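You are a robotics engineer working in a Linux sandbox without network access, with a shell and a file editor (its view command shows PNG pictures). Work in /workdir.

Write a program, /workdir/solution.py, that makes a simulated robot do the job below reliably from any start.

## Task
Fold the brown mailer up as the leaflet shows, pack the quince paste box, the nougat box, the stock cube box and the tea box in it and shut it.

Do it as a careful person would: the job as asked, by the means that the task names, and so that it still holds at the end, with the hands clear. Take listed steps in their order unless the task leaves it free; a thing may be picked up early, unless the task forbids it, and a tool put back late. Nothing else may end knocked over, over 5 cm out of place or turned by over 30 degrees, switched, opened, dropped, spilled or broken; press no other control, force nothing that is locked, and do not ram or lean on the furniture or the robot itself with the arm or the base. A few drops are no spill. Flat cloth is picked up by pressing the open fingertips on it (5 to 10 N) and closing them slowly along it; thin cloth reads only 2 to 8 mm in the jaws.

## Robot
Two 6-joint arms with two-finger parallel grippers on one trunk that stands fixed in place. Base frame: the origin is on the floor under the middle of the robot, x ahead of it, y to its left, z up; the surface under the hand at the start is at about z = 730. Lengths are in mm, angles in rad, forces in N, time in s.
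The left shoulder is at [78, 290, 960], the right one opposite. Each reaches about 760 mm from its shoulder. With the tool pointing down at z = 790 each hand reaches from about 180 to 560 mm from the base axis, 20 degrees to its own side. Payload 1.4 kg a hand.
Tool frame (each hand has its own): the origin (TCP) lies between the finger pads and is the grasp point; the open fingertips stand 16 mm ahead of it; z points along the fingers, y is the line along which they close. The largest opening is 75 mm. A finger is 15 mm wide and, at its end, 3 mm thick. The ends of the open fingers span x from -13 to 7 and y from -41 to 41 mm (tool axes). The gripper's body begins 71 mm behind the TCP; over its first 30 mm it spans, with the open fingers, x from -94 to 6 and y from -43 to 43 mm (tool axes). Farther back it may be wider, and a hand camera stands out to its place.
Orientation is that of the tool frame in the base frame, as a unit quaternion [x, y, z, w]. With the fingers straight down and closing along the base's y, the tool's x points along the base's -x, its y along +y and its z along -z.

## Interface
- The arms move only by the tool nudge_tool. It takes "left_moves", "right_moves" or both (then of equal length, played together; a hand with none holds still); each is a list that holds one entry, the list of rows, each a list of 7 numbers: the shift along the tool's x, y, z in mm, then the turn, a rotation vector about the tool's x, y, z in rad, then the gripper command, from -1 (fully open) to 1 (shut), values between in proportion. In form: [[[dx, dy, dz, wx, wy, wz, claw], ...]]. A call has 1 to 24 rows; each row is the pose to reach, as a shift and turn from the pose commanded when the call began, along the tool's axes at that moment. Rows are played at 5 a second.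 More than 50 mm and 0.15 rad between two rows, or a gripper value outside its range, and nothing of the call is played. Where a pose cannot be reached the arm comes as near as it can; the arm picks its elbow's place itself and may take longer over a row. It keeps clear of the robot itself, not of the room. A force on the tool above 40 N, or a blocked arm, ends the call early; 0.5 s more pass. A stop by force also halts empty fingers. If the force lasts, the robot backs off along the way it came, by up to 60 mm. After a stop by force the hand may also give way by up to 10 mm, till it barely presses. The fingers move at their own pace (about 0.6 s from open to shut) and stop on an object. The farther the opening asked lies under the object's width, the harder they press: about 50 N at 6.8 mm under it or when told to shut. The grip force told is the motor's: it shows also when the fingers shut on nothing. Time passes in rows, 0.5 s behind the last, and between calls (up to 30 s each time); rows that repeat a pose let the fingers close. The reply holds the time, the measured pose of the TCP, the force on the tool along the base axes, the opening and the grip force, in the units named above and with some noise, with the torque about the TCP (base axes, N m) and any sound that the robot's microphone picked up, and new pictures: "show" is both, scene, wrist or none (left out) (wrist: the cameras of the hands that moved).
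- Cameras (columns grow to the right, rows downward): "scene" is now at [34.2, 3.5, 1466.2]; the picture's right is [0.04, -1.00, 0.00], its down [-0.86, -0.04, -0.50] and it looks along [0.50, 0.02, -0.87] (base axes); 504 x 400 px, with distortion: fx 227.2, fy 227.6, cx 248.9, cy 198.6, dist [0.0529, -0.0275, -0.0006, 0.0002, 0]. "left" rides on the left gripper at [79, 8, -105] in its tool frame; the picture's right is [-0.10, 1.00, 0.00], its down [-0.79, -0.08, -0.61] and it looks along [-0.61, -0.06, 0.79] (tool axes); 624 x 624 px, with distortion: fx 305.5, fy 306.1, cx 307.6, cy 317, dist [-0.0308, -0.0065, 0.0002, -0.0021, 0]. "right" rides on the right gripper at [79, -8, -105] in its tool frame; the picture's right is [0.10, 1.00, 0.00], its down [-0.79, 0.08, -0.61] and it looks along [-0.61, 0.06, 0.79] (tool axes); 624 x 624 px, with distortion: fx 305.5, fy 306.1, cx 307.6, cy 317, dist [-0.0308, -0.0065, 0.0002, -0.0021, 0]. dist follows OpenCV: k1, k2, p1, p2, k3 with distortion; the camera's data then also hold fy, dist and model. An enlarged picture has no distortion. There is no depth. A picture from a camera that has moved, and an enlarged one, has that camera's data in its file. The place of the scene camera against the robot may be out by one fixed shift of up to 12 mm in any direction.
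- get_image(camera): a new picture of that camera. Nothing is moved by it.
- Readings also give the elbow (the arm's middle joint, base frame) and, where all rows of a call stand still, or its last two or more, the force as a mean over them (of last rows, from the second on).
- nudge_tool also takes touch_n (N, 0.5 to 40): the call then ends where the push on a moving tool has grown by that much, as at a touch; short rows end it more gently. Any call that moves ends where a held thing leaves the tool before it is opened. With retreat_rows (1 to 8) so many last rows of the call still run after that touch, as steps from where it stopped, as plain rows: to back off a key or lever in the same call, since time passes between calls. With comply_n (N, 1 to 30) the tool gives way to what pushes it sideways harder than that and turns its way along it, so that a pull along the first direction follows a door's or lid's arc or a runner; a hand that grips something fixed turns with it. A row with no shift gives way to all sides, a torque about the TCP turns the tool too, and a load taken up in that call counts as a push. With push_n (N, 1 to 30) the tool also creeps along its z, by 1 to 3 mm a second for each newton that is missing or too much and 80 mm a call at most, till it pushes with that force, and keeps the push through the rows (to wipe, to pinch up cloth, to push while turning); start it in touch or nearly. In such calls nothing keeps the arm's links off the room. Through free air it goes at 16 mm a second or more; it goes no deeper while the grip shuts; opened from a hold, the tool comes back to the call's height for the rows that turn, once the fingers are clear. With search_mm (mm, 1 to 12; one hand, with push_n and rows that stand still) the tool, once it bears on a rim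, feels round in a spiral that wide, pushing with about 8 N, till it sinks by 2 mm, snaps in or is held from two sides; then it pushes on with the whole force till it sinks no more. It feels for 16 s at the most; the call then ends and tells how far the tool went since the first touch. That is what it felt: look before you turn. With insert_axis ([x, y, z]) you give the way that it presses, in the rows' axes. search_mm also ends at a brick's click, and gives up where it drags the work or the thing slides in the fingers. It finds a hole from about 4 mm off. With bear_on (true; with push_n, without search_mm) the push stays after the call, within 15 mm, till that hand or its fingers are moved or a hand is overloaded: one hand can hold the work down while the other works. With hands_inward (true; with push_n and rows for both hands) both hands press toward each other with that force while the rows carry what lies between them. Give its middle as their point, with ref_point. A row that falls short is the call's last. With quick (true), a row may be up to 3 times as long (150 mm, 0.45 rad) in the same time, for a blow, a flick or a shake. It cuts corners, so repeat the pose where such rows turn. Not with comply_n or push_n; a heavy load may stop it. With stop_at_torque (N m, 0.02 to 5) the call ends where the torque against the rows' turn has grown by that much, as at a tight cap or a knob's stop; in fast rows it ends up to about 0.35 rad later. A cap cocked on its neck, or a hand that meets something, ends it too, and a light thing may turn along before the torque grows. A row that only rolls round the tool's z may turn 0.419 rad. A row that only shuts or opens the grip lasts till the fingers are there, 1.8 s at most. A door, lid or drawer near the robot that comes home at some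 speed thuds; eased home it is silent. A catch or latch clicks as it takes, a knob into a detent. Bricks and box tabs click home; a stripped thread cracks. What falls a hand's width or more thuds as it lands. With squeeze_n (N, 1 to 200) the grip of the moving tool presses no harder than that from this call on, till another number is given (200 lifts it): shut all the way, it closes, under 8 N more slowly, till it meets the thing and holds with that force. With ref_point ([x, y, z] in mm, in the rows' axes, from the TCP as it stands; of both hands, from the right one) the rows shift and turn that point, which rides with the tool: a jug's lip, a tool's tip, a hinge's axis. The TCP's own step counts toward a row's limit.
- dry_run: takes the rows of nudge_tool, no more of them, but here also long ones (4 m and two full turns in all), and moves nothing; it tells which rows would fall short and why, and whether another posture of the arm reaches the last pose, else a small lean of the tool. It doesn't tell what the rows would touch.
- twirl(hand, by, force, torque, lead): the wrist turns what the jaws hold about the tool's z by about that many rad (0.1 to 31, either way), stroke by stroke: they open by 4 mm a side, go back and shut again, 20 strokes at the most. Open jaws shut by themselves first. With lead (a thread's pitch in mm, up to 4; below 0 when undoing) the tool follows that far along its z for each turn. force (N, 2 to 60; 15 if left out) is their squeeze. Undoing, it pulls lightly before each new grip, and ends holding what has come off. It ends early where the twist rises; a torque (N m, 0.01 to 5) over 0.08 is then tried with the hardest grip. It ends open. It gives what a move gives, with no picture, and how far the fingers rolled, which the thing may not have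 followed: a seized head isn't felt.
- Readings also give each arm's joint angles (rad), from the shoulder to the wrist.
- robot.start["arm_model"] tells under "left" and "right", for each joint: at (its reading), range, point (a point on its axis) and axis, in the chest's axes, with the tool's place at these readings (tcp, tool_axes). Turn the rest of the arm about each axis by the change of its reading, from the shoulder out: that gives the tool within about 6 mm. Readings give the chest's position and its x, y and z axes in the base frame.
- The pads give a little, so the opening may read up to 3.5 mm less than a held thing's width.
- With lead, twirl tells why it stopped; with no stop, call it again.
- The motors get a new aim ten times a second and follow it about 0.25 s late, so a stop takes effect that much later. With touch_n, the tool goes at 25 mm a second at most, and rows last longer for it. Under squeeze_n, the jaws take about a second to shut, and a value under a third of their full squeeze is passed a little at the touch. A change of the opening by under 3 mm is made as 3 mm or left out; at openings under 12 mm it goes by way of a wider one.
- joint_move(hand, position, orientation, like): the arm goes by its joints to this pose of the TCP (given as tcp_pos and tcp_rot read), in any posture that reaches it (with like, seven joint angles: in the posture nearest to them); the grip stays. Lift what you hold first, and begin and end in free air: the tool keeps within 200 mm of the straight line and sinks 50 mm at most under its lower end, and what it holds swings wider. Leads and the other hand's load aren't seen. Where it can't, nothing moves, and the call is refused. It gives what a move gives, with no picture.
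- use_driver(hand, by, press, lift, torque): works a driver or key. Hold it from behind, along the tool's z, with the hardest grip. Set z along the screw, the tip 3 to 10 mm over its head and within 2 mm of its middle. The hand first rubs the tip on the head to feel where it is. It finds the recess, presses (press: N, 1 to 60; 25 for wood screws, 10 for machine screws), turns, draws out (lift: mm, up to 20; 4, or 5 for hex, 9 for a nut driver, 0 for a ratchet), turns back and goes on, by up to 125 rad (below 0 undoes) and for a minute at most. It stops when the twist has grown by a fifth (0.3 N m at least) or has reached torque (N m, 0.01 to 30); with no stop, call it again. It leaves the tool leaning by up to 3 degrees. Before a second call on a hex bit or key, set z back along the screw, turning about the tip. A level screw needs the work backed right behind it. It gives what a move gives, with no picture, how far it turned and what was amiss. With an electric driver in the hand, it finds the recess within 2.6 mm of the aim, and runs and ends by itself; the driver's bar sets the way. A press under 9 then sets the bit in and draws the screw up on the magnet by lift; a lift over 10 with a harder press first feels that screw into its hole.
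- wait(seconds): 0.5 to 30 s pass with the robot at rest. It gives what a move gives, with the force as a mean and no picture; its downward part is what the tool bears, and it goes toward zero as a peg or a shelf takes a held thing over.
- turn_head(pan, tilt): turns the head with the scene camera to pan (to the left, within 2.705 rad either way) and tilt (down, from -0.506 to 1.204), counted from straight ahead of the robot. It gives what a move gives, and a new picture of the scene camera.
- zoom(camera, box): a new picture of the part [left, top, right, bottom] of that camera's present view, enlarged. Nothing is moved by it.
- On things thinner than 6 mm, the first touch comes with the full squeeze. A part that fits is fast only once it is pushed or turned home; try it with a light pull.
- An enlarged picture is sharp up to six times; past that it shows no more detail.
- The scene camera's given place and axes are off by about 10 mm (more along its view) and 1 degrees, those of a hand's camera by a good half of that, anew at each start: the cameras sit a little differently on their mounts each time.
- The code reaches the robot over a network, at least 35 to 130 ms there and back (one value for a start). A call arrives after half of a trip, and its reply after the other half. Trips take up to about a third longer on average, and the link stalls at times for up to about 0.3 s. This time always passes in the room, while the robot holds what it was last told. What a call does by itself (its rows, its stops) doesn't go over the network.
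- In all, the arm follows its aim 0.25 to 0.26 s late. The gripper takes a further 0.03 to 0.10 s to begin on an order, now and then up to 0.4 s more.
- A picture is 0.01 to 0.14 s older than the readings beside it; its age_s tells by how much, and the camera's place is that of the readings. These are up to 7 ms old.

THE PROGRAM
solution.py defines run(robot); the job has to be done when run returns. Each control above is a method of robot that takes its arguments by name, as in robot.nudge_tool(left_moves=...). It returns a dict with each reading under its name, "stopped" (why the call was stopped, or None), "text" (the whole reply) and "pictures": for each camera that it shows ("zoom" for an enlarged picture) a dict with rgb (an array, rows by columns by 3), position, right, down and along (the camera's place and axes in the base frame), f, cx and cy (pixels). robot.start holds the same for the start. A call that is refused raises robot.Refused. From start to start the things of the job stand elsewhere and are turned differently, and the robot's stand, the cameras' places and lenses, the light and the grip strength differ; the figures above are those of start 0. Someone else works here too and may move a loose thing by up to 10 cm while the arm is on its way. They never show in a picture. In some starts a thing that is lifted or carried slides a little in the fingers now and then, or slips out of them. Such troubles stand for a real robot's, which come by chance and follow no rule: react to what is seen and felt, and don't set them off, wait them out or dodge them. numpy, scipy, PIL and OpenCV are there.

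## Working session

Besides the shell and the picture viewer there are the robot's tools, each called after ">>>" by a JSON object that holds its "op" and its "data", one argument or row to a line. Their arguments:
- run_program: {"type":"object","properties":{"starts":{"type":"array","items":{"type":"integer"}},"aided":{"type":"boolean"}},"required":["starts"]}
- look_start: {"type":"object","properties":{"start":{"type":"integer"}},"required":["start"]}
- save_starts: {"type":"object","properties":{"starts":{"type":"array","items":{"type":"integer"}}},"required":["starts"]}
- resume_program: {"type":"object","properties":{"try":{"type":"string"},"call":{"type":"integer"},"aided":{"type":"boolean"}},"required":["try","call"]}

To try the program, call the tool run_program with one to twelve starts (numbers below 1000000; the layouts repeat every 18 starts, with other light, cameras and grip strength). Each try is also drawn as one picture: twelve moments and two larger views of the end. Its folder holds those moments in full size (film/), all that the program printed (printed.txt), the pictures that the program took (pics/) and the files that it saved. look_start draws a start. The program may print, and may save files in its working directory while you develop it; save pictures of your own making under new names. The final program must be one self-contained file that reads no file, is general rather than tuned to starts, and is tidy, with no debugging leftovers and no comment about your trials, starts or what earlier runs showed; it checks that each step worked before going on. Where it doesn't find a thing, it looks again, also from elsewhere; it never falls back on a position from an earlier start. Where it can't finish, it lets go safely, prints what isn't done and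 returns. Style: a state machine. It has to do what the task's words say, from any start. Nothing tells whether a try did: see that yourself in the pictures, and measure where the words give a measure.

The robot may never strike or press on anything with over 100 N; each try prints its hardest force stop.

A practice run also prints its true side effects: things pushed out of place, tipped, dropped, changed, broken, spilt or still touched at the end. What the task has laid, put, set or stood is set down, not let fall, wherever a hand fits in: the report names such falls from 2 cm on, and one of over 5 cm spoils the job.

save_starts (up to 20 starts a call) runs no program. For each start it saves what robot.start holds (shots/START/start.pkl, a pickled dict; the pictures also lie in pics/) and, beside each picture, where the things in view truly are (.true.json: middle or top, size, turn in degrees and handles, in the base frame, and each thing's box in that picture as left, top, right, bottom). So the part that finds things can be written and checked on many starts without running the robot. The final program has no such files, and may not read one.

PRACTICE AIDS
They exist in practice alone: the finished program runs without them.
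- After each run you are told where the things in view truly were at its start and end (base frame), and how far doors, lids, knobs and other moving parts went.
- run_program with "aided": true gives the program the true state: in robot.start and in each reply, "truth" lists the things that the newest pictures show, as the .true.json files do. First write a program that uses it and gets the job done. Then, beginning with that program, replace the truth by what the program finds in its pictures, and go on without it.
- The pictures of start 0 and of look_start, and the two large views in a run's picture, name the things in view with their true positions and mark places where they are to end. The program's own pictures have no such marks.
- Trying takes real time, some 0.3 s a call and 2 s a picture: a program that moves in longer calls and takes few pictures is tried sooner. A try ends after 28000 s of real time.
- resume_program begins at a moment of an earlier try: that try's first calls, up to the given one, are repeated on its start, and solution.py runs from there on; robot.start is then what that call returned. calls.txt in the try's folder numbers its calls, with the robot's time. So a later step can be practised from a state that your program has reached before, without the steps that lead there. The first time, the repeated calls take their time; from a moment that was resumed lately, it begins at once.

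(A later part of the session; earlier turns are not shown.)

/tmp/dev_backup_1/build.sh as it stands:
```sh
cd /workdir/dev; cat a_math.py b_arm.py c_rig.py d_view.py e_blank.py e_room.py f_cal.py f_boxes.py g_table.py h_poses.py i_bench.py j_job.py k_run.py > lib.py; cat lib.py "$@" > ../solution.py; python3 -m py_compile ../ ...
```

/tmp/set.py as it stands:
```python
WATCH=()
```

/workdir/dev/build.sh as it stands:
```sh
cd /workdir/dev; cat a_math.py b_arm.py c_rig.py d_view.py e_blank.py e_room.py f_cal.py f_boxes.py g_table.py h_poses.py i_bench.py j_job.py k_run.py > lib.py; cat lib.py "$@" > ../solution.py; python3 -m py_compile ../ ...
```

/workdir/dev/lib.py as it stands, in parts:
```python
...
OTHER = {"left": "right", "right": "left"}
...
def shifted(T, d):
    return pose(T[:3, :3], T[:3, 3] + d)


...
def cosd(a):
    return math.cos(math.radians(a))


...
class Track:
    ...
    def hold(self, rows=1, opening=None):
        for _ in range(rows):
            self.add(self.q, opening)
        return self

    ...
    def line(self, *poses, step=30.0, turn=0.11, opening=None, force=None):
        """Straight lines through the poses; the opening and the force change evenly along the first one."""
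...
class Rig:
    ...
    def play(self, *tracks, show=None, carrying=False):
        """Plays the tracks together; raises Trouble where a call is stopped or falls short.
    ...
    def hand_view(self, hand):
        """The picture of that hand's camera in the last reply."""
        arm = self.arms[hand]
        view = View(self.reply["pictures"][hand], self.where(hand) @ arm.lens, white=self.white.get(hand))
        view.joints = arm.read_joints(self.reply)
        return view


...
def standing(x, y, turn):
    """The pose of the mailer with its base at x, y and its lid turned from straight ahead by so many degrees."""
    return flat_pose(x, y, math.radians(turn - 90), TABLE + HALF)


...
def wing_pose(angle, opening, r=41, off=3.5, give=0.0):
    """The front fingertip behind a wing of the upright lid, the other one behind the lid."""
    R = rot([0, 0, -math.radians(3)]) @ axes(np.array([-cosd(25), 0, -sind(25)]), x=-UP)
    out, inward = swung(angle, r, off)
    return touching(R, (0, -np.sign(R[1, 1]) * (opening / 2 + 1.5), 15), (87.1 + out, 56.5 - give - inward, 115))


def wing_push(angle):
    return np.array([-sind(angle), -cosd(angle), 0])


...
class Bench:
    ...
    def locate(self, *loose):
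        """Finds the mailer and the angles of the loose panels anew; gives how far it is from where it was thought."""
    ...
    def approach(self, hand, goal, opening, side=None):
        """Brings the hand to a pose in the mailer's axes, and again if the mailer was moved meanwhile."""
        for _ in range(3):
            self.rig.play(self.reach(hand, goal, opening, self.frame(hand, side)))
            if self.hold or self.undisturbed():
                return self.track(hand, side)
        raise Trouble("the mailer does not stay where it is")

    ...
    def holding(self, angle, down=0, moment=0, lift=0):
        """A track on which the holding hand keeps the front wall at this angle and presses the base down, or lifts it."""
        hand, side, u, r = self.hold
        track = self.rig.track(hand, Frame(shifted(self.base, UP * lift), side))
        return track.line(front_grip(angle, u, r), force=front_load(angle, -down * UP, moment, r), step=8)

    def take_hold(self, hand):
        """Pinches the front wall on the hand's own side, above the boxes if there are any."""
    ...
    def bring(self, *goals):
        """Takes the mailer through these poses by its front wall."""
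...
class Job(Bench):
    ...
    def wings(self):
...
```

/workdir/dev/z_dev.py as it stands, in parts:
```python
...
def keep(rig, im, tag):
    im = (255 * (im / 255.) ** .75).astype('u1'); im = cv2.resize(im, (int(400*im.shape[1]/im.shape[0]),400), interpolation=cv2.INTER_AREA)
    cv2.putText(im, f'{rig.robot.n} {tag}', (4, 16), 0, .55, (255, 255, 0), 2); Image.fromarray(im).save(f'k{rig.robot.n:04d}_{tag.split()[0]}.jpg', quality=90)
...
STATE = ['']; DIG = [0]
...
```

```bash
cd /workdir/dev; cat z_dev.py b_arm.py f_boxes.py; cat sm.py sheet.py dv.py lg.sh lg2.sh lg3.sh
```

```text
# ================================================================ development harness
import pickle, time, os, traceback
from PIL import Image
np.set_printoptions(precision=1, suppress=True, linewidth=190)
SHORT = {'front wall':'front','back wall':'back','lid':'lid','tuck flap':'tuck'}
for _h in SIDE:
    SHORT.update({_h+' outer wall':_h+' outer',_h+' wall top':_h+' top',_h+' inner wall':_h+' inner',_h+' lid wing':_h+' wing',_h+' front ear':_h+' front ear',_h+' back ear':_h+' back ear'})
def abbr(n): return n.replace('left ','L').replace('right ','R').replace('front ear','fe').replace('back ear','be')
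LOG = open('log.txt', 'w')
def note(*a): print(*a, file=LOG, flush=True)
class Counted:
    def __init__(s, robot, n=0):
        s.r = robot; s.n = n; s.start = robot.start; s.Refused = robot.Refused; s.last = robot.start; s.time = 0; s.pics = []
    def __getattr__(s, name):
        f = getattr(s.r, name)
        def g(**k):
            s.n += 1
            r = f(**k); s.time = r.get('time', s.time)
            if r.get('truth') and r.get('pictures'): s.last = r
            ex = [l for l in r['text'].split('\n') if not l.startswith(('left_','right_','time','chest','head','left joints','right joints','stops so far')) and l.strip() and name!='dry_run']
            if ex and name not in ('zoom','get_image'): note('   <%d>'%s.n, ' | '.join(ex)[:300])
            return r
        return g
def truth(reply):
    th = {t['name']: t for t in reply.get('truth', [])}
    return th, {SHORT[n[13:]]: t['now'] for n, t in th.items() if 'now' in t and n[13:] in SHORT}
def say(rig, tag=''):
    th, ang = truth(rig.robot.last); m = th.get('brown mailer', {})
    note(f'[{rig.robot.n}] {tag}', m.get('centre'), m.get('yaw'), m.get('tilt'), ' '.join(f'{abbr(n)}={a:.{DIG[0]}f}' for n, a in sorted(ang.items()) if abs(a) > 1.2))
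def sketch(view, im, base=None, ang={}, col=(0,255,255)):
    for n, T in panel_poses(base, ang).items():
        P = np.array(PANELS[n][3], float); P = np.c_[P, np.zeros(len(P))]
        cv2.polylines(im, [np.round(view.project(carry(T, P)) * 8).astype('i4')], True, col, 1, cv2.LINE_AA, 3)
def keep(rig, im, tag):
    im = (255 * (im / 255.) ** .75).astype('u1'); im = cv2.resize(im, (int(400*im.shape[1]/im.shape[0]),400), interpolation=cv2.INTER_AREA)
    cv2.putText(im, f'{rig.robot.n} {tag}', (4, 16), 0, .55, (255, 255, 0), 2); Image.fromarray(im).save(f'k{rig.robot.n:04d}_{tag.split()[0]}.jpg', quality=90)
def checkpoint(job, state):
    r = job.rig.robot; job.rig.robot = None; rep = job.rig.reply
    job.rig.reply = {k: v for k, v in rep.items() if k != 'pictures'}
    st = dict(job=dict(job.__dict__, rig=None, table=job.table and job.table.__dict__, hold=job.hold and tuple(job.hold)), rig=dict(job.rig.__dict__, arms=None), arms={h: dict(a.__dict__) for h, a in job.rig.arms.items()}, n=r.n, state=state)
    pickle.dump(st, open(f'ck{r.n:04d}_{state}.pkl', 'wb')); job.rig.robot = r; job.rig.reply = rep
def restore(robot, path):
    st = pickle.load(open(path, 'rb'))
    def mk(c, d): o = c.__new__(c); o.__dict__.update(d); return o
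    job = Job.__new__(Job); job.rig = mk(Rig, st['rig']); job.rig.arms = {h: mk(Arm, d) for h, d in st['arms'].items()}
    rig = job.rig; job.__dict__.update(st['job']); job.rig = rig
    job.table = job.table and mk(Table, job.table); job.hold = job.hold and Hold(*job.hold)
    for k, v in dict(failures=Counter(), missed=Counter(), failed=None, taken_at=None).items(): job.__dict__.setdefault(k, v)
    job.rig.robot = Counted(robot, st['n']); return job, st['state']
STATE = ['']; DIG = [0]
def wrap_method(cls, name, after):
    f = getattr(cls, name)
    def g(self, *a, **k):
        r = f(self, *a, **k); after(self, r, *a, **k); return r
    setattr(cls, name, g)
def after_look(rig, v, *a):
    rig.robot.view = v; pickle.dump(dict(lens=v.lens, png=cv2.imencode('.png', v.rgb)[1], camera=v.camera, balls=v.balls), open(f'v{rig.robot.n:04d}.pkl', 'wb'))
wrap_method(Rig, 'hand_view', after_look)
wrap_method(Rig, 'look', after_look)
def after_locate(job, d, *loose):
    v = job.rig.robot.view; im = v.rgb.copy(); sketch(v, im, job.base, job.angles); keep(job.rig, im, STATE[0] + ' locate')
    say(job.rig, f'  locate {job.base[:2, 3]} turn {turn_of(job.base):.1f} d={d:.1f} share={SHARE[0]:.2f} ' + ' '.join(f'{k}={job.angles[k]:.0f}' for k in loose) + ' | true')
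wrap_method(Bench, 'locate', after_locate)
_agreement = agreement
def agreement(view, base, angles):
    r = _agreement(view, base, angles); note(f'      agree {r:.3f}', base[:2, 3], ' '.join(f'{abbr(n)}={a:.0f}' for n, a in angles.items() if 'ear' not in n and 'wing' not in n)); return r
SHARE = [0]; _fit_mailer = fit_mailer
def fit_mailer(*a, **k):
    r = _fit_mailer(*a, **k); SHARE[0] = r[2]; return r
_fit_box = fit_box
def fit_box(view, name, near):
    r = _fit_box(view, name, near); t = truth(RIG[0].robot.last)[0].get(name, {})
    note(f'[{RIG[0].robot.n}]   fit_box', name, None if r is None else (r[:3, 3], round(math.degrees(yaw_of(r)), 1)), '| true', t.get('centre'), t.get('yaw'), t.get('tilt'))
    if 'dist' in view.lens or r is None:
        im = view.rgb.copy()
        if r is not None:
            L, W, H = BOXES[name]; cv2.polylines(im, [view.project(carry(r, [(a*L/2, b*W/2, H/2) for a, b in ((1,1),(1,-1),(-1,-1),(-1,1))])).round().astype('i4')], True, (0,255,255), 1)
        keep(RIG[0], im, STATE[0] + ' box')
    return r
_calibrate = calibrate
def calibrate(arm, views):
    r = _calibrate(arm, views); note('   calibrate', arm.hand, len(views), r); return r
def after_play(rig, reply, *tracks, **k):
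    moving = {t.arm.hand: len(t.rows) for t in tracks if t.rows}
    B = JOB[0].base[:3, :3] if JOB[0].base is not None else np.eye(3)
    note(f'[{rig.robot.n}]  ', [f for f in traceback.extract_stack() if f.name not in ('g', 'after_play', 'fine')][-1].name, ' '.join(f"{h[0]}:{moving.get(h, 0)} w={rig.width(h):.1f} lag={(rig.lag(h) @ B).round().astype(int)} F={(np.array(reply[h + '_contact_force']) @ B).round().astype(int)}" for h in SIDE if h in moving or rig.arms[h].force.any()))
    if STATE[0] in WATCH:
        job = JOB[0]; v = rig.look(corners(job.base, job.angles), 40); keep(rig, v.rgb, STATE[0] + ' watch'); say(rig, '  watch')
wrap_method(Rig, 'play', after_play)
_play = Rig.play
def fine(rig, *tracks, **k):
    n = FINE.get(STATE[0]); tracks = [t for t in tracks if t.rows]
    if not n: return _play(rig, *tracks, **k)
    for i in range(0, max(len(t.rows) for t in tracks), n):
        parts = [Track(t.arm) for t in tracks]
        for p, t in zip(parts, tracks): p.rows = t.rows[i:i + n] or t.rows[-1:]
        r = _play(rig, *parts, **k)
    return r
Rig.play = fine; FINE = {}
RIG = [None]; JOB = [None]; RESUME = None; STOP = None; WATCH = ()
def enter(job, state):
    STATE[0] = state; checkpoint(job, state); note(f'== {state} call {job.rig.robot.n} t={job.rig.robot.time:.0f} cpu={time.process_time():.0f}')
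    if state == STOP: raise KeyboardInterrupt
for _s in STATES:
    def _mk(_s=_s, f=getattr(Job, _s)):
        def g(self):
            enter(self, _s)
            try: return f(self)
            except Exception as e:
                where = ','.join(f'{fr.name}:{fr.lineno}' for fr in traceback.extract_tb(e.__traceback__)[1:] if fr.name != 'g')
                note('!!', _s, repr(e), where); print('!!', self.rig.robot.n, _s, str(e)[:110], where[-60:])
                if self.base is not None:
                    v = self.rig.look(corners(self.base, self.angles), 80); keep(self.rig, v.rgb, _s + ' FAIL'); say(self.rig, 'FAIL')
                raise
        return g
    setattr(Job, _s, _mk())
def run(robot):
    if RESUME: job, state = restore(robot, RESUME)
    else: job, state = Job(Counted(robot)), 'survey'
    RIG[0], JOB[0] = job.rig, job
    try: work(job, state)
    except KeyboardInterrupt: pass
    v = job.rig.look(corners(job.base, job.angles), 60); keep(job.rig, v.rgb, 'end'); say(job.rig, 'END'); note('time', job.rig.robot.time)

# ---------------------------------------------------------------- one arm

JOINTS = [0, 1, 3, 4, 5, 6]
REST = np.array([0, 0, np.pi / 2, 0, np.pi / 2, 0])
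BENT = 0.7                                          # with a straighter elbow the force reads false
WRIST = (-44, 0, -166)                              # in the tool's axes
LINK_MASS = np.array([0.15, 1.47, 0.98, 0.46, 0.35, 0.75])
LINK_CENTRE = np.array([[10, 0, 21], [20, 0, 173], [150, 0, 359], [325, 0, 411], [350, 0, 365], [430, 0, 361.0]])
FLEX = np.radians([0, 0.08, 0, 0.52, 0.9, 0])       # give of each joint under gravity, per N m
STIFFNESS = np.array([80, 80, 80, 10, 10, 10.0])    # of the motors, in N m per rad
FRICTION = np.radians([0.18, 0.55, 0.42, 0.32, 0.42, 0.3])   # how far each joint trails its aim
TRIM = np.array([0.02, 0.02, 0.02, 0.06, 0.06, 0.04])        # the most that is added to it for a shortfall


def read_pose(reply, hand):
    return pose(Rotation.from_quat(reply[hand + "_tcp_rot"]).as_matrix(), reply[hand + "_tcp_pos"])


def camera_pose(picture):
    return pose(np.c_[unit(picture["right"]), unit(picture["down"]), unit(picture["along"])], picture["position"])


class Arm:
    """Kinematics of an arm as its motors read it, and as it truly is once calibrated."""

    def __init__(self, hand, start):
        self.hand, self.side = hand, SIDE[hand]
        model = start["arm_model"][hand]
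        chest = pose(np.array(start["chest axes"]).T.round(), np.round(start["chest position"]))
        at = np.array(model["at"])[JOINTS]
        self.low, self.high = np.array(model["range"])[JOINTS].T
        self.points = carry(chest, np.array(model["point"])[JOINTS])
        self.axes = np.array([unit(a) for a in np.array(model["axis"])[JOINTS]])
        self.tip = chest @ pose(axes(model["tool_axes"][2], x=np.array(model["tool_axes"][0])), model["tcp"])
        links = self.links(2 * REST - at)
        self.points = np.array([carry(L, p) for L, p in zip(links, self.points)])
        self.axes = np.array([(L[:3, :3] @ a).round() for L, a in zip(links, self.axes)])
        self.tip = links[-1] @ self.tip
        self.tip[:3, :3] = self.tip[:3, :3].round()
        self.root = pose(None, self.points[0])
        self.mount = inv(self.nominal(at)) @ camera_pose(start["pictures"][hand])
        self.set_errors(np.zeros(22))
        self.q = at                                 # the joints as wanted
        self.aim = read_pose(start, hand)           # the pose last commanded
        self.lead = np.zeros(6)                     # the way each joint last went, -1 to 1
        self.force = np.zeros(6)                    # the force and moment that the fingertips are to exert
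        self.trim = np.zeros(6)                     # what is added to the joints' aims for a lasting shortfall
        self.sent = at                              # the joints last aimed at, friction aside
        self.opening = float(np.clip(start[hand + "_gripper_width"], 0, 75))
        self.cargo = np.zeros((0, 4))               # balls for a carried box, in the tool's axes

    def set_errors(self, x):
        self.errors = np.array(x)
        self.base = self.root @ twist(x[0:6]) @ inv(self.root)
        self.offset = np.r_[0, x[6:10], 0]
        self.flange = twist(x[10:16])
        self.lens = self.mount @ twist(x[16:22])

    def links(self, q):
        T, out = np.eye(4), []
        for point, axis, angle in zip(self.points, self.axes, q - REST):
            T = T @ hinge(point, axis, angle)
            out.append(T)
        return out

    def nominal(self, q):
        return self.links(q)[-1] @ self.tip

    def sag(self, q):
        L = np.array(self.links(q))
        R, t = L[:, :3, :3], L[:, :3, 3]
        centre = np.einsum("nij,nj->ni", R, LINK_CENTRE + self.points[0]) + t
        point, axis = np.einsum("nij,nj->ni", R, self.points) + t, np.einsum("nij,nj->ni", R, self.axes)
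        weight = LINK_MASS * 9.81e-3
        lever = np.cumsum((centre * weight[:, None])[::-1], 0)[::-1] - point * np.cumsum(weight[::-1])[::-1, None]
        return FLEX * (axis[:, 1] * lever[:, 0] - axis[:, 0] * lever[:, 1])

    def tool(self, q=None):
        q = self.q if q is None else q
        return self.base @ self.nominal(q + self.offset + self.sag(q)) @ self.flange

    def jacobian(self, L, at):
        axis = np.einsum("nij,nj->ni", L[:, :3, :3], self.axes)
        point = np.einsum("nij,nj->ni", L[:, :3, :3], self.points) + L[:, :3, 3]
        return np.cross(axis, at - point).T, axis.T

    def strain(self, q, force):
        """How far the joints have to be aimed past q for the fingertips to exert this force (N) and moment (N mm)."""
        if not force.any():
            return np.zeros(6)
        L = np.array(self.links(q))
        return np.vstack(self.jacobian(L, carry(L[-1] @ self.tip, (0, 0, 16)))).T @ force / 1000 / STIFFNESS

    def descend(self, goal, q, steps=40):
        """Joints that bring the nominal chain to the goal, and the miss in mm."""
        scale = np.array([1, 1, 1, 200, 200, 200.0])
        for _ in range(steps):
            L = np.array(self.links(q))
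            T = L[-1] @ self.tip
            miss = np.r_[goal[:3, 3] - T[:3, 3], log(goal[:3, :3] @ T[:3, :3].T)] * scale
            if np.abs(miss).max() < 0.02:
                break
            J = np.vstack(self.jacobian(L, T[:3, 3])) * scale[:, None]
            step = np.linalg.solve(J.T @ J + 20 * np.eye(6), J.T @ miss)
            q = np.clip(q + step * min(1, 0.4 / np.abs(step).max()), self.low + 0.03, self.high - 0.03)
        return q, np.linalg.norm(miss)

    def solve(self, T, q=None):
        """Joint readings at which the tool truly has the pose T, and the miss in mm."""
        goal = inv(self.base) @ T @ inv(self.flange)
        if q is None:
            wrist = carry(goal, WRIST) - self.points[0]
            turn = -self.side * math.atan2(wrist[1], wrist[0])
            q = np.array([turn, 0.6, 1.5, 0.6, 1.57, 0])
            q[5] = min(np.linspace(-1.8, 1.8, 5), key=lambda r: gap(self.nominal(np.r_[q[:5], r]), goal)[1])
        else:
            q = q + self.offset
        bent, miss = self.descend(goal, q)
        q = bent - self.offset - self.sag(bent - self.offset)
        return q, miss + 200 * np.abs(q - np.clip(q, self.low + 0.02, self.high - 0.02)).sum()

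    def balls(self, q, opening):
        """Balls (x, y, z, radius) that stand for the hand, its camera, the wrist and the forearm."""
        L = [self.base @ T for T in self.links(q + self.offset)]
        tool, w = L[5] @ self.tip @ self.flange, opening / 2
        finger = [(0, 1, 12, 5), (-6, 3, 0, 10), (-14, 6, -18, 14), (-10, 12, -45, 17), (-45, 12, -45, 17), (-78, 13, -56, 16)]
        hand = [(x, s * (y + w), z, r) for x, y, z, r in finger for s in (1, -1)]
        hand += [(x, y, -76, 20) for x in (-10, -44, -78) for y in (-29, 0, 29)]
        hand += [(-44, 0, z, 33) for z in (-105, -135, -170)] + [(x, 0, -105, 8) for x in (5, 25, 45, 62)]
        hand = np.r_[hand, [(79, 8 * self.side, -105, 18)], self.cargo]
        elbow, wrist, knuckle = carry(L[2], self.points[2]), carry(L[2], self.points[3]), self.points[4]
        rest = [(*carry(L[3], knuckle + UP * h), 38) for h in (0, 28)] + [(*wrist, 48)]
        rest += [(*carry(L[3], knuckle + (-40, 0, -10)), 38)] + [(*(wrist + (elbow - wrist) * t), 48) for t in (0.25, 0.5, 0.75)]
        return np.r_[np.c_[carry(tool, hand[:, :3]), hand[:, 3]], rest]

    def drift(self):
        """How far the wrist lies from where it is read, in a working posture."""
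        q = self.solve(pose(DOWN, (380, 100 * self.side, 800)))[0]
        return carry(self.tool(q), WRIST) - carry(self.nominal(q), WRIST)

    def read_joints(self, reply):
        """The joints in a reply, refined by the more finely given poses of the tool and its camera."""
        q = np.array(reply[self.hand + "_joint angles"])[JOINTS]
        T = self.nominal(q)
        T[:3, 3] = reply[self.hand + "_tcp_pos"]
        picture = reply.get("pictures", {}).get(self.hand)
        if picture:
            T[:3, :3] = camera_pose(picture)[:3, :3] @ self.mount[:3, :3].T
        return self.descend(T, q, 3)[0]



# ---------------------------------------------------------------- the small boxes

BOXES = {"quince paste box": (80, 52, 19), "tea box": (72, 54, 19), "nougat box": (110, 36, 18), "stock cube box": (74, 50, 18)}


def spot_box(view, name):
    """Roughly where a box of that colour lies, or None."""
    x, y = np.arange(100, 900, 4.0), np.arange(-700, 700, 4.0)
    share = cv2.blur(view.from_above(view.likeness(name), x, y, TABLE + 12), (9, 9))
    _, best, _, (j, i) = cv2.minMaxLoc(share)
    return np.array([x[i], y[j], TABLE]) if best > 0.3 else None


def fit_box(view, name, near):
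    """The pose of the middle of the box that lies flat on the level of this point, close to it, or None."""
    length, width, height = BOXES[name]
    x, y, top = near[0] + np.arange(-110, 110.0), near[1] + np.arange(-110, 110.0), near[2] + height
    mask = (view.from_above(view.likeness(name), x, y, top) > 0.5).astype("u1")
    mask = cv2.morphologyEx(cv2.morphologyEx(mask, cv2.MORPH_OPEN, np.ones((3, 3))), cv2.MORPH_CLOSE, np.ones((11, 11)))
    outlines = cv2.findContours(mask, cv2.RETR_EXTERNAL, cv2.CHAIN_APPROX_SIMPLE)[0]
    if not outlines:
        return None
    hull = np.concatenate([c for c in outlines if cv2.contourArea(c) > 0.2 * max(map(cv2.contourArea, outlines))] or outlines)
    hull = cv2.convexHull(hull)[:, 0, ::-1] + np.array([x[0], y[0]])
    eye, ways = view.camera[:3, 3], np.array([(cosd(a), sind(a)) for a in range(0, 360, 6)]).T
    shrink = (eye[2] - top) / (eye[2] - near[2])                 # the box's foot shows this much nearer to the camera
    rim = np.array([(1, 1), (1, -1), (-1, -1), (-1, 1)]) * (length / 2 - 2, width / 2 - 2)

    def misses(x):
        """By how much the box at x reaches farther than the patch of colour, in each direction."""
        lid = rim @ rot([0, 0, x[2]])[:2, :2].T + x[:2]
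        return (np.r_[lid, eye[:2] + (lid - eye[:2]) * shrink] @ ways).max(0) + x[3] - (hull @ ways).max(0)

    fits = [least_squares(misses, [*(hull.min(0) + hull.max(0)) / 2, yaw, 1.5], loss="cauchy", x_scale=(1, 1, 0.03, 1), max_nfev=30,
                          bounds=([-np.inf] * 3 + [-1.5], [np.inf] * 3 + [4])) for yaw in np.radians(np.arange(0, 180, 30))]
    best = min(fits, key=lambda fit: fit.cost)
    if np.percentile(np.abs(best.fun), 70) > 2:
        return None
    return flat_pose(*best.x[:3], near[2] + height / 2)


def box_balls(name, box):
    """Balls that stand for a box."""
    length, width, height = BOXES[name]
    points = [(x, y, 0) for x in np.linspace(9 - length / 2, length / 2 - 9, 5) for y in np.linspace(9 - width / 2, width / 2 - 9, 3)]
    return np.c_[carry(box, points), np.full(len(points), height / 2 + 2)]


def box_shown(view, name, box):
    """The share of the box's top that has its colour in the picture, if it has this pose."""
    length, width, height = BOXES[name]
    top = [(x, y, height / 2) for x in np.linspace(-0.4, 0.4, 12) * length for y in np.linspace(-0.4, 0.4, 8) * width]
    mask = cv2.morphologyEx(view.likeness(name), cv2.MORPH_CLOSE, np.ones((11, 11)))
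    return sample(mask, view.project(carry(box, top))).mean()


def like(box, other):
    """Of the two poses of a box that look the same, the one nearer to the other."""
    return box if box[:3, 0] @ other[:3, 0] > 0 else box @ flat_pose(0, 0, math.pi, 0)
"""one line per run: states reached, troubles, final angles"""
import sys,glob,re
for r in sys.argv[1:]:
    for d in sorted(glob.glob(f'/workdir/runs/{r}*')):
        L=open(d+'/log.txt').read().split('\n')
        st=[l.split()[1]+':'+l.split()[3] for l in L if l.startswith('== ')]
        cnt={}
        for s in st: cnt.setdefault(s.split(':')[0],[]).append(s.split(':')[1])
        print(d.split('/')[-1],' '.join(k+':'+','.join(v) for k,v in cnt.items() if k not in('survey','lay_out')))
        for l in L:
            if l.startswith('!!') or 'FAIL' in l or ' END' in l or 'thud' in l or ('stopped' in l and 'held thing' not in l) or 'out of reach' in l: print('    ',l[:210])
"""sheet.py RUN [from [to]] : contact sheet of the kept pictures."""
import sys, glob, cv2, numpy as np
from PIL import Image
d = glob.glob(f'/workdir/runs/{sys.argv[1]}*')[0]; lo = int(sys.argv[2]) if len(sys.argv) > 2 else 0; hi = int(sys.argv[3]) if len(sys.argv) > 3 else 9999
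F = [f for f in sorted(glob.glob(d + '/k*.jpg')) if lo <= int(f.split('/')[-1][1:5]) <= hi][-12:]
cols = 4 if len(F) > 6 else 3 if len(F) > 2 else len(F); w = 380 if cols == 4 else 480
S = [cv2.resize(np.array(Image.open(f)), (w, int(w * .8)), interpolation=cv2.INTER_AREA) for f in F]; S += [S[0] * 0] * (-len(S) % cols)
Image.fromarray(np.vstack([np.hstack(S[i:i + cols]) for i in range(0, len(S), cols)])).save('/tmp/m.png'); print(len(F))
"""offline helpers"""
from lib import *
import pickle, glob, json, os
from PIL import Image
np.set_printoptions(precision=2, suppress=True, linewidth=190)
def rundir(r): return glob.glob(f'/workdir/runs/{r}*')[0]
def load(r, n):
    """job as at the last checkpoint at or before call n"""
    f = [f for f in sorted(glob.glob(rundir(r) + '/ck*.pkl')) if int(f.split('/')[-1][2:6]) <= n][-1]
    st = pickle.load(open(f, 'rb'))
    def mk(c, d): o = c.__new__(c); o.__dict__.update(d); return o
    job = mk(Job, st['job']); job.rig = mk(Rig, st['rig']); job.rig.arms = {h: mk(Arm, d) for h, d in st['arms'].items()}
    job.table = job.table and mk(Table, job.table); job.hold = job.hold and Hold(*job.hold); return job
def show(ims, cols=3, w=480):
    S = [cv2.resize(np.asarray(i) if np.ndim(i) == 3 else np.dstack([(255 * np.asarray(i, float).clip(0, 1)).astype('u1')] * 3), (w, int(w * .8)), interpolation=cv2.INTER_AREA) for i in ims]; cols = min(cols, len(S)); S += [S[0] * 0] * (-len(S) % cols)
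    Image.fromarray(np.vstack([np.hstack(S[i:i + cols]) for i in range(0, len(S), cols)])).save('/tmp/m.png')
def pic(r, name):
    f = rundir(r) + '/pics/' + name; j = json.load(open(f + '.json')); j['rgb'] = np.array(Image.open(f + '.png').convert('RGB')); return j
def view(r, n):
    d = pickle.load(open(rundir(r) + f'/v{n:04d}.pkl', 'rb')); return View(dict(d['lens'], rgb=cv2.imdecode(d['png'], 1)), d['camera'], d['balls'])
cat /workdir/runs/$1*/log.txt | grep -v "held thing left the tool; the commanded pose is now the measured one$" | sed -E 's/ l:0 w=2.2 lag=[^F]*F=\[[^]]*\]//; s/ r:0 w=2.2 lag=[^F]*F=\[[^]]*\]//; s/\.0([],  ])/\1/g; s/ [LR]wing=-?[12](\.[0-9])?\b//g' | cut -c1-${2:-200}
sh /workdir/dev/lg.sh $1 ${2:-200} | sed -E 's/\[4[0-9]+, [-0-9]+, 73[0-9]\] -?[0-9]+ 0 //'
sh /workdir/dev/lg2.sh $1 ${2:-200} | sed -E "s/ [lr]:0 w=2[^]]*\][^]]*\]//; s/ [LR](be|fe)=(89|90)(\.[0-9])?//g; s/ front=[0-9.]+//"
```

```bash
cd /workdir/dev; for s in 3 13 12 7; do echo "--- $s"; sh lg3.sh 103_start$s/ 190 | sed -n '/== wings/,/== tuck/p' | grep -v -E "park|let_go|approach|take_hold|bring" | sed -E 's/ [LR] ?(outer|top|inner)=[0-9.]+//g'; done 2>&1 | head -70; ls ../runs | tail -14
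```

```text
--- 3
cat: '/workdir/runs/103_start3/*/log.txt': No such file or directory
--- 13
cat: '/workdir/runs/103_start13/*/log.txt': No such file or directory
--- 12
cat: '/workdir/runs/103_start12/*/log.txt': No such file or directory
--- 7
cat: '/workdir/runs/103_start7/*/log.txt': No such file or directory
100_start3
100_start4
100_start5
100_start9
101_start4
102_start5
103_start10
103_start12
103_start13
103_start3
103_start6
103_start7
103_start8
103_start9
```

```bash
cd /workdir/dev; for s in 3 13 12 7; do echo "--- $s"; sh lg3.sh 103_start$s 190 | sed -n '/== wings/,/== tuck/p' | grep -v -E "park|let_go|approach|take_hold|bring" | sed -E 's/ [LR] ?(outer|top|inner)=[0-9.]+//g'; done 2>&1 | head -70
```

```text
--- 3
== wings call 275 t=576 cpu=27
[277]   locate [421.5   4. ] turn -26.3 d=0.1 share=0.90 lid=1 | true back=90
[281]   wings r:2 w=2.4 lag=[ 5 -2 -1] F=[ 0  0 11]
[282]   locate [412.8  -2.8] turn -0.7 d=3.2 share=0.95 lid=2 | true back=90
[285]   wings l:43 w=56.4 lag=[ 0 -1 -1] F=[ 2 -3  0]
[289]   locate [411.3  -2.1] turn 0.2 d=2 share=0.84 lid=1 | true Lwing=76
== wings call 290 t=615 cpu=28
[292]   locate [411.5  -2.1] turn 0.2 d=0.2 share=0.89 lid=1 | true back=89 Lwing=76 lid=-1
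[295]   wings l:2 w=2.7 lag=[-4 -3 -5] F=[ 0 -1 10]
[296]   locate [410.1  -1.8] turn 0.9 d=1.5 share=0.91 lid=1 | true back=89 Lwing=76
[299]   wings r:43 w=56.1 lag=[2 1 2] F=[1 3 0]
[303]   locate [409.4  -1.6] turn 0.6 d=0.7 share=0.76 lid=1 | true Lwing=76 Rwing=84
== wings call 304 t=649 cpu=29
== tuck call 304 t=649 cpu=29
--- 13
== wings call 328 t=616 cpu=31
[330]   locate [420.2   1.6] turn -26.8 d=0.2 share=0.99 lid=0 | true back=89
[334]   wings r:2 w=2.5 lag=[ 4 -4 -2] F=[ 0  0 11]
[335]   locate [412.8  -3.2] turn -1.1 d=3.9 share=0.92 lid=1 | true back=90
[338]   wings l:43 w=55.9 lag=[-1 -2 -6] F=[ 1 -2 -1]
[342]   locate [411.4  -3. ] turn -0.5 d=1.5 share=0.84 lid=-0 | true Lwing=84
== wings call 343 t=656 cpu=32
[345]   locate [411.2  -3. ] turn -0.5 d=0.2 share=0.89 lid=-1 | true back=89 Lwing=84
[348]   wings l:2 w=2.6 lag=[-3 -3 -2] F=[ 0  0 11]
[349]   locate [411.4  -3.1] turn -0.4 d=0.2 share=0.92 lid=0 | true back=89 Lwing=84
[352]   wings r:43 w=56.5 lag=[ 0 -1 -2] F=[ 0 -1 -1]
[356]   locate [410.5  -3.2] turn -0.8 d=0.9 share=0.78 lid=0 | true Lwing=84 Rwing=78
== wings call 357 t=690 cpu=33
== tuck call 357 t=690 cpu=33
--- 12
== wings call 292 t=587 cpu=26
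[294]   locate [422.7   0.7] turn -26 d=0.1 share=0.97 lid=0 | true back=90
[298]   wings r:2 w=2.5 lag=[ 3 -2 -1] F=[-1  0 12]
[299]   locate [414.3  -2.8] turn -1.1 d=3.7 share=0.97 lid=1 | true back=90
[302]   wings l:43 w=56.2 lag=[-1  0  0] F=[ 0 -2  0]
[306]   locate [413.5  -2.6] turn -0.6 d=1 share=0.95 lid=-0 | true Lwing=85
== wings call 307 t=626 cpu=28
[309]   locate [413.5  -2.9] turn -0.5 d=0.3 share=0.93 lid=-1 | true back=89 Lwing=85 lid=-2
[312]   wings l:2 w=2.5 lag=[-2 -3 -2] F=[ 0  0 11]
[313]   locate [413.  -3.] turn -0.2 d=0.8 share=0.93 lid=0 | true back=89 Lwing=85
[316]   wings r:43 w=56.5 lag=[1 1 0] F=[-1 -1 -1]
[320]   locate [412.5  -2.8] turn -0.6 d=0.8 share=0.84 lid=0 | true Lwing=85 Rwing=85
== wings call 321 t=660 cpu=29
== tuck call 321 t=660 cpu=29
--- 7
== wings call 317 t=623 cpu=30
[319]   locate [425.1   3.6] turn -25.8 d=0.2 share=0.91 lid=-0 | true back=89
[323]   wings r:2 w=2.5 lag=[ 3 -3 -2] F=[-1  1 12]
[324]   locate [411.8  -1.6] turn -0.4 d=2.2 share=0.91 lid=1 | true back=89
[327]   wings l:43 w=56.5 lag=[ 0 -1 -3] F=[ 2 -2  0]
[331]   locate [410.8  -1.2] turn 0.2 d=1.3 share=0.83 lid=1 | true Lwing=82
== wings call 332 t=661 cpu=31
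[334]   locate [410.6  -1.3] turn 0.2 d=0.2 share=0.90 lid=1 | true back=90 Lwing=82 lid=-1
[337]   wings l:2 w=2.6 lag=[-2 -4 -4] F=[1 1 9]
[338]   locate [409.5  -1.1] turn 0.7 d=1.4 share=0.88 lid=1 | true back=90 Lwing=82
[341]   wings r:43 w=56.2 lag=[-1 -1 -2] F=[-2 -4  0]
[345]   locate [408.   -1.2] turn -0 d=1.7 share=0.77 lid=1 | true Lwing=82 Rwing=85
== wings call 346 t=695 cpu=32
== tuck call 346 t=695 cpu=32
```

```bash
cd /workdir/dev; cat > /tmp/x.py <<'E'
def work(job, state):
    job.wings()
E
f=$(ls /workdir/runs/103_start3/ck0275*); echo "RESUME='$f'; WATCH=('wings',); FINE={'wings':2}" > /tmp/set.py; sh build.sh z_dev.py /tmp/set.py /tmp/x.py
```

```text
  File "../solution.py", line 2199
    RESUME='/workdir/runs/103_start3/ck0275_pack.pkl
           ^
SyntaxError: unterminated string literal (detected at line 2199)
```

>>> {"op": "resume_program", "data": {
  "try": "103_start3",
  "call": 275,
  "aided": true
}}

```text
start 3: the program crashed; ended at 577 s after 0 calls; force stops 0; side effects: none; picture: runs/104_start3/film.png
truly, at the start (base frame, mm): brown mailer middle [303.0, 139.0, 731.0], turned -120.0 degrees; quince paste box middle [483.0, 420.0, 739.0], turned 169.0 degrees; brown mailer inside top [307.0, 137.0, 733.0], turned -120.0 degrees; nougat box middle [272.0, -265.0, 739.0], turned -69.0 degrees; stock cube box middle [306.0, 436.0, 739.0], turned -131.0 degrees; tea box middle [496.0, -188.0, 739.0], turned 177.0 degrees; brown mailer left front ear middle [289.0, 284.0, 731.0], turned to -0.0 degrees (shut 90.0, open 0.0); brown mailer left outer wall middle [366.0, 249.0, 731.0], turned to -0.0 degrees (shut 90.0, open 0.0); brown mailer left wall top middle [381.0, 277.0, 731.0], turned to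 0.0 degrees (shut 90.0, open 0.0); brown mailer left inner wall middle [397.0, 304.0, 731.0], turned to 0.0 degrees (shut 90.0, open 0.0); brown mailer front wall middle [229.0, 181.0, 731.0], turned to 0.0 degrees (shut 90.0, open 0.0); brown mailer left back ear middle [435.0, 202.0, 731.0], turned to 0.0 degrees (shut 90.0, open 0.0); brown mailer back wall middle [377.0, 97.0, 731.0], turned to -0.0 degrees (shut 90.0, open 0.0); brown mailer left lid wing middle [504.0, 149.0, 731.0], turned to 0.0 degrees (shut 90.0, open 0.0); brown mailer right front ear middle [171.0, 76.0, 731.0], turned to -0.0 degrees (shut 90.0, open 0.0); brown mailer right outer wall middle [240.0, 28.0, 731.0], turned to -0.0 degrees (shut 90.0, open 0.0)
truly, at the end (base frame, mm): brown mailer middle [421.0, 4.0, 731.0], turned -116.0 degrees; quince paste box middle [437.0, 33.0, 742.0], turned 153.0 degrees; brown mailer inside top [424.0, 2.0, 733.0], turned -116.0 degrees; nougat box middle [399.0, 9.0, 761.0], turned -123.0 degrees; stock cube box middle [441.0, -14.0, 761.0], turned 57.0 degrees; tea box middle [412.0, -28.0, 742.0], turned 153.0 degrees; brown mailer right lid wing middle [425.0, -119.0, 844.0], turned to -1.1 degrees (shut 90.0, open 0.0); brown mailer right wall top middle [379.0, -82.0, 788.0], turned to 92.7 degrees (shut 90.0, open 0.0); brown mailer right back ear middle [407.0, -96.0, 759.0], turned to 89.5 degrees (shut 90.0, open 0.0); brown mailer left front ear middle [435.0, 103.0, 759.0], turned to 89.5 degrees (shut 90.0, open 0.0); brown mailer right outer wall middle [377.0, -85.0, 760.0], turned to 89.5 degrees (shut 90.0, open 0.0)
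truly, parts that move: brown mailer left front ear turns from 90 (shut) to 0 (open) degrees: -0 at the start, -0 to 93.5 on the way, 89.5 at the end; brown mailer left outer wall turns from 90 (shut) to 0 (open) degrees: -0 at the start, -2 to 90.7 on the way, 89.5 at the end; brown mailer left wall top turns from 90 (shut) to 0 (open) degrees: 0 at the start, 0 to 92.8 on the way, 92.2 at the end; brown mailer left inner wall turns from 90 (shut) to 0 (open) degrees: 0 at the start, 0 to 104.4 on the way, 87.1 at the end; brown mailer front wall turns from 90 (shut) to 0 (open) degrees: 0 at the start, -1.4 to 121 on the way, 89.9 at the end; brown mailer left back ear turns from 90 (shut) to 0 (open) degrees: 0 at the start, -1.4 to 92.5 on the way, 89.5 at the end; brown mailer back wall turns from 90 (shut) to 0 (open) degrees: -0 at the start, -0.1 to 138.1 on the way, 89.6 at the end; brown mailer left lid wing turns from 90 (shut) to 0 (open) degrees: 0 at the start, -1.2 to 0.6 on the way, -1 at the end
Traceback (most recent call last):
  File "solution.py", line 2199
    RESUME='/workdir/runs/103_start3/ck0275_pack.pkl
           ^
SyntaxError: unterminated string literal (detected at line 2199)
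```

```bash
cd /workdir/dev; cat > ex.sh <<'E'
# ex.sh RUN CALL 'python settings' : resume with /tmp/x.py
f=$(ls /workdir/runs/$1/ck$(printf %04d $2)_*.pkl | tail -1)
echo "RESUME='$f'; $3" > /tmp/set.py; sh /workdir/dev/build.sh z_dev.py /tmp/set.py /tmp/x.py; echo $f
E
sh ex.sh 103_start3 275 "WATCH=('wings',); FINE={'wings':2}"
```

```text
/workdir/runs/103_start3/ck0275_wings.pkl
```

>>> {"op": "resume_program", "data": {
  "try": "103_start3",
  "call": 275,
  "aided": true
}}

```text
start 3: the program ran to its end; ended at 670 s after 157 calls; force stops 0; side effects: none; picture: runs/105_start3/film.png
truly, at the start (base frame, mm): brown mailer middle [303.0, 139.0, 731.0], turned -120.0 degrees; quince paste box middle [483.0, 420.0, 739.0], turned 169.0 degrees; brown mailer inside top [307.0, 137.0, 733.0], turned -120.0 degrees; nougat box middle [272.0, -265.0, 739.0], turned -69.0 degrees; stock cube box middle [306.0, 436.0, 739.0], turned -131.0 degrees; tea box middle [496.0, -188.0, 739.0], turned 177.0 degrees; brown mailer left front ear middle [289.0, 284.0, 731.0], turned to -0.0 degrees (shut 90.0, open 0.0); brown mailer left outer wall middle [366.0, 249.0, 731.0], turned to -0.0 degrees (shut 90.0, open 0.0); brown mailer left wall top middle [381.0, 277.0, 731.0], turned to 0.0 degrees (shut 90.0, open 0.0); brown mailer left inner wall middle [397.0, 304.0, 731.0], turned to 0.0 degrees (shut 90.0, open 0.0); brown mailer front wall middle [229.0, 181.0, 731.0], turned to 0.0 degrees (shut 90.0, open 0.0); brown mailer left back ear middle [435.0, 202.0, 731.0], turned to 0.0 degrees (shut 90.0, open 0.0); brown mailer back wall middle [377.0, 97.0, 731.0], turned to -0.0 degrees (shut 90.0, open 0.0); brown mailer left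 lid wing middle [504.0, 149.0, 731.0], turned to 0.0 degrees (shut 90.0, open 0.0); brown mailer right front ear middle [171.0, 76.0, 731.0], turned to -0.0 degrees (shut 90.0, open 0.0); brown mailer right outer wall middle [240.0, 28.0, 731.0], turned to -0.0 degrees (shut 90.0, open 0.0)
truly, at the end (base frame, mm): brown mailer middle [411.0, -3.0, 731.0], turned -90.0 degrees; quince paste box middle [413.0, 31.0, 742.0], turned 180.0 degrees; brown mailer inside top [415.0, -3.0, 733.0], turned -90.0 degrees; nougat box middle [395.0, -8.0, 761.0], turned -93.0 degrees; stock cube box middle [439.0, -10.0, 761.0], turned 86.0 degrees; tea box middle [418.0, -35.0, 742.0], turned 180.0 degrees; brown mailer right lid wing middle [470.0, -111.0, 844.0], turned to -1.1 degrees (shut 90.0, open 0.0); brown mailer right wall top middle [411.0, -98.0, 788.0], turned to 92.5 degrees (shut 90.0, open 0.0); brown mailer left wall top middle [412.0, 93.0, 788.0], turned to 92.0 degrees (shut 90.0, open 0.0); brown mailer left lid wing middle [450.0, 83.0, 845.0], turned to 92.5 degrees (shut 90.0, open 0.0); brown mailer right outer wall middle [411.0, -101.0, 760.0], turned to 89.5 degrees (shut 90.0, open 0.0); brown mailer left outer wall middle [412.0, 96.0, 760.0], turned to 89.5 degrees (shut 90.0, open 0.0); brown mailer right inner wall middle [411.0, -94.0, 760.0], turned to 86.7 degrees (shut 90.0, open 0.0); brown mailer left inner wall middle [412.0, 89.0, 760.0], turned to 87.3 degrees (shut 90.0, open 0.0)
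truly, parts that move: brown mailer left front ear turns from 90 (shut) to 0 (open) degrees: -0 at the start, -0 to -0 on the way, -0 at the end; brown mailer left outer wall turns from 90 (shut) to 0 (open) degrees: -0 at the start, -0 to 89.5 on the way, 89.5 at the end; brown mailer left wall top turns from 90 (shut) to 0 (open) degrees: 0 at the start, 0 to 92.2 on the way, 92 at the end; brown mailer left inner wall turns from 90 (shut) to 0 (open) degrees: 0 at the start, 0 to 87.3 on the way, 87.3 at the end; brown mailer front wall turns from 90 (shut) to 0 (open) degrees: 0 at the start, 0 to 91.1 on the way, 89.7 at the end; brown mailer left back ear turns from 90 (shut) to 0 (open) degrees: 0 at the start, 0 to 89.5 on the way, 89.5 at the end; brown mailer back wall turns from 90 (shut) to 0 (open) degrees: -0 at the start, -0 to 91.4 on the way, 89.6 at the end; brown mailer left lid wing turns from 90 (shut) to 0 (open) degrees: 0 at the start, -1 to 164 on the way, 92.5 at the end
```

```bash
cd /workdir/dev; sh lg3.sh 105_start3 190 | sed -E 's/ [LR] ?(outer|top|inner)=[0-9.]+//g' | grep -A1 -E "wings l:" | grep -v '^--' | paste - - | sed -E 's/\[[0-9]+\] +watch//' | cut -c1-150 | tail -24
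```

```text
[342]   wings l:2 w=0 lag=[-2 -1 -3] F=[-2  3 -1]	 back=90
[344]   wings l:2 w=0 lag=[ 0 -1  0] F=[-1  2  0]	 back=90
[346]   wings l:2 w=0 lag=[ 1 -1 -3] F=[-2  4 -1]	 back=90
[348]   wings l:2 w=0 lag=[ 0  1 -2] F=[-1  3  0]	 back=90
[350]   wings l:2 w=0 lag=[ 1 -6 -2] F=[-2  4 -1]	 [412, -3, 732] -91 1 back=91 Lwing=12 lid=5
[352]   wings l:2 w=27 lag=[-1 -6 -3] F=[-2  2 -1]	 [412, -3, 733] -90 2 back=91 Lwing=30 lid=7
[354]   wings l:2 w=55.2 lag=[ 3 -6  1] F=[-2  2 -2]	 [411, -3, 733] -90 1 back=91 Lwing=67 lid=5
[356]   wings l:2 w=55.2 lag=[ 5 -7 -1] F=[-2  3 -1]	 back=91 Lwing=84 lid=2
[358]   wings l:2 w=52.2 lag=[ 5 -6  0] F=[-2  0  0]	 Lwing=96
[360]   wings l:2 w=52.5 lag=[ 6 -4  1] F=[-1  2 -2]	 Lwing=109
[362]   wings l:2 w=49.5 lag=[ 5 -2  1] F=[-2  1 -1]	 Lwing=119 lid=-2
[364]   wings l:2 w=43.5 lag=[4 3 5] F=[-2 -2  1]	 Lwing=132 lid=-4
[366]   wings l:2 w=39.6 lag=[3 5 5] F=[-2 -2  1]	 Lwing=142 lid=-4
[368]   wings l:2 w=29.7 lag=[2 2 3] F=[-1  0  2]	 Lwing=148 lid=-2
[370]   wings l:2 w=21.9 lag=[-1 -1  2] F=[-2 -3  1]	 Lwing=155
[372]   wings l:2 w=15 lag=[-3  0  2] F=[-2 -2  1]	 Lwing=164 lid=-1
[374]   wings l:2 w=15 lag=[-3  0  2] F=[-1 -2  1]	 Lwing=164 lid=-1
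[376]   wings l:2 w=30.3 lag=[ 1 -1  1] F=[-1  2  1]	 Lwing=149 lid=-1
[378]   wings l:2 w=48.9 lag=[ 1 -5 -3] F=[ 1  3 -1]	 Lwing=122 lid=-2
[380]   wings l:2 w=55.8 lag=[-1 -4 -4] F=[ 1  1 -2]	 Lwing=97 lid=-2
[382]   wings l:2 w=55.8 lag=[ 0 -1  0] F=[-1  5 -1]	 back=90 Lwing=92 lid=-2
[384]   wings l:1 w=55.8 lag=[ 0 -1  0] F=[0 2 0]	 back=90 Lwing=92 lid=-2
```

```bash
cd /workdir/dev; cat > /tmp/x.py <<'E'
def work(job, state):
    self = job; rig, hand = self.rig, "left"
    self.take_hold(OTHER[hand])
    site = standing(self.work_x - 12, 0, 0)
    self.bring(site)
    rig.play(self.holding(89, 10, 250).hold(1))
    self.locate("lid")
    start = wing_pose(0, 0, off=20)
    track = self.approach(hand, shifted(start, (55, 0, 25)), 0).line(start, step=15)
    for angle in (0, 12, 24, 36, 48, 60, 72, 84, 96, 108, 120, 130):
        opening, push = np.interp(angle, (12, 60, 100, 130), (0, 55, 52, 40)), min(3.3, angle / 6)
        track.line(wing_pose(angle, opening, give=2 * push * cosd(angle)), opening=opening, force=push * wing_push(angle), step=8)
    track.hold(1)
    for angle, opening, push in ((142, 30, 2), (152, 22, 1), (160, 15, 0)):
        track.line(wing_pose(angle, opening, 38, 1.5), opening=opening, force=push * wing_push(110), step=5).hold(1)
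    track.hold(2)
    STATE[0] = 'wings'
    rig.play(track)
    print(rig.reply['text'])
    rig.play(self.track(hand).hold(3), show='wrist')
    v = rig.hand_view(hand); keep(rig, v.rgb, 'wrist')
E
sh ex.sh 103_start3 275 "WATCH=('wings',)"
```

```text
/workdir/runs/103_start3/ck0275_wings.pkl
```

>>> {"op": "resume_program", "data": {
  "try": "103_start3",
  "call": 275,
  "aided": true
}}

```text
start 3: the program ran to its end; ended at 604 s after 14 calls; force stops 0; side effects: ob box front is still touched; ob box left dust is still touched; ob nougat is still touched; picture: runs/106_start3/film.png
truly, at the start (base frame, mm): brown mailer middle [303.0, 139.0, 731.0], turned -120.0 degrees; quince paste box middle [483.0, 420.0, 739.0], turned 169.0 degrees; brown mailer inside top [307.0, 137.0, 733.0], turned -120.0 degrees; nougat box middle [272.0, -265.0, 739.0], turned -69.0 degrees; stock cube box middle [306.0, 436.0, 739.0], turned -131.0 degrees; tea box middle [496.0, -188.0, 739.0], turned 177.0 degrees; brown mailer left front ear middle [289.0, 284.0, 731.0], turned to -0.0 degrees (shut 90.0, open 0.0); brown mailer left outer wall middle [366.0, 249.0, 731.0], turned to -0.0 degrees (shut 90.0, open 0.0); brown mailer left wall top middle [381.0, 277.0, 731.0], turned to 0.0 degrees (shut 90.0, open 0.0); brown mailer left inner wall middle [397.0, 304.0, 731.0], turned to 0.0 degrees (shut 90.0, open 0.0); brown mailer front wall middle [229.0, 181.0, 731.0], turned to 0.0 degrees (shut 90.0, open 0.0); brown mailer left back ear middle [435.0, 202.0, 731.0], turned to 0.0 degrees (shut 90.0, open 0.0); brown mailer back wall middle [377.0, 97.0, 731.0], turned to -0.0 degrees (shut 90.0, open 0.0); brown mailer left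 lid wing middle [504.0, 149.0, 731.0], turned to 0.0 degrees (shut 90.0, open 0.0); brown mailer right front ear middle [171.0, 76.0, 731.0], turned to -0.0 degrees (shut 90.0, open 0.0); brown mailer right outer wall middle [240.0, 28.0, 731.0], turned to -0.0 degrees (shut 90.0, open 0.0)
truly, at the end (base frame, mm): brown mailer middle [411.0, -2.0, 731.0], turned -90.0 degrees; quince paste box middle [413.0, 33.0, 742.0], turned 180.0 degrees; brown mailer inside top [415.0, -2.0, 733.0], turned -90.0 degrees; nougat box middle [386.0, -8.0, 761.0], turned -102.0 degrees; stock cube box middle [436.0, -9.0, 761.0], turned 84.0 degrees; tea box middle [417.0, -34.0, 742.0], turned 180.0 degrees; brown mailer left lid wing middle [464.0, 65.0, 845.0], turned to 163.7 degrees (shut 90.0, open 0.0); brown mailer right front ear middle [379.0, -97.0, 759.0], turned to 89.5 degrees (shut 90.0, open 0.0); brown mailer front wall middle [354.0, -2.0, 760.0], turned to 89.4 degrees (shut 90.0, open 0.0); brown mailer lid middle [470.0, -2.0, 843.0], turned to -1.6 degrees (shut 90.0, open 0.0); brown mailer right wall top middle [411.0, -97.0, 788.0], turned to 92.4 degrees (shut 90.0, open 0.0); brown mailer right inner wall middle [411.0, -93.0, 760.0], turned to 86.9 degrees (shut 90.0, open 0.0); brown mailer right outer wall middle [411.0, -100.0, 760.0], turned to 89.5 degrees (shut 90.0, open 0.0); brown mailer left wall top middle [411.0, 94.0, 788.0], turned to 91.9 degrees (shut 90.0, open 0.0); brown mailer tuck flap middle [473.0, -2.0, 923.0], turned to 0.1 degrees (shut 90.0, open 0.0); brown mailer left back ear middle [443.0, 94.0, 759.0], turned to 89.5 degrees (shut 90.0, open 0.0)
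truly, parts that move: brown mailer left front ear turns from 90 (shut) to 0 (open) degrees: -0 at the start, -0 to -0 on the way, -0 at the end; brown mailer left outer wall turns from 90 (shut) to 0 (open) degrees: -0 at the start, -0 to 89.5 on the way, 89.5 at the end; brown mailer left wall top turns from 90 (shut) to 0 (open) degrees: 0 at the start, 0 to 92.2 on the way, 91.9 at the end; brown mailer left inner wall turns from 90 (shut) to 0 (open) degrees: 0 at the start, 0 to 87.4 on the way, 87.4 at the end; brown mailer front wall turns from 90 (shut) to 0 (open) degrees: 0 at the start, 0 to 89.9 on the way, 89.4 at the end; brown mailer left back ear turns from 90 (shut) to 0 (open) degrees: 0 at the start, 0 to 89.5 on the way, 89.5 at the end; brown mailer back wall turns from 90 (shut) to 0 (open) degrees: -0 at the start, -0 to 89.6 on the way, 89.6 at the end; brown mailer left lid wing turns from 90 (shut) to 0 (open) degrees: 0 at the start, -1 to 167.2 on the way, 163.7 at the end
time: 602.7
left_tcp_pos: [459.7, 61.9, 863.1]
left_tcp_rot: [0.571, 0.607, -0.381, 0.4]
left_contact_force: [-3.4, 0.8, 1.5]
left_mean force: [-2.31, 1.62, 1.19]
left_moment: [-0.02, -0.01, 0.0]
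left_gripper_width: 12.9
left_finger_force: 0.8
left_joint angles: [0.255, 0.571, 0.0, 1.897, 0.051, 0.501, -0.876]
left_elbow: [217.1, 259.0, 1182.0]
right_tcp_pos: [353.6, -54.4, 784.7]
right_tcp_rot: [0.691, -0.687, -0.161, -0.157]
right_contact_force: [1.5, 0.7, 12.8]
right_mean force: [0.69, 0.16, 12.37]
right_moment: [-0.1, -0.03, 0.11]
right_gripper_width: 2.4
right_finger_force: 54.0
right_joint angles: [0.625, 0.52, 0.0, 2.0, 0.347, 1.204, -0.901]
right_elbow: [182.9, -211.0, 1189.1]
left joints allow a turn about the tool's z of: [1.047, -2.967]
chest position: [-0.2, -0.0, 960.2]
chest axes: [[1.0, 0.0, 0.0002], [0.0, 1.0, -0.0001], [-0.0002, 0.0001, 1.0]]
head pan, tilt: [0.091, 1.201]
```

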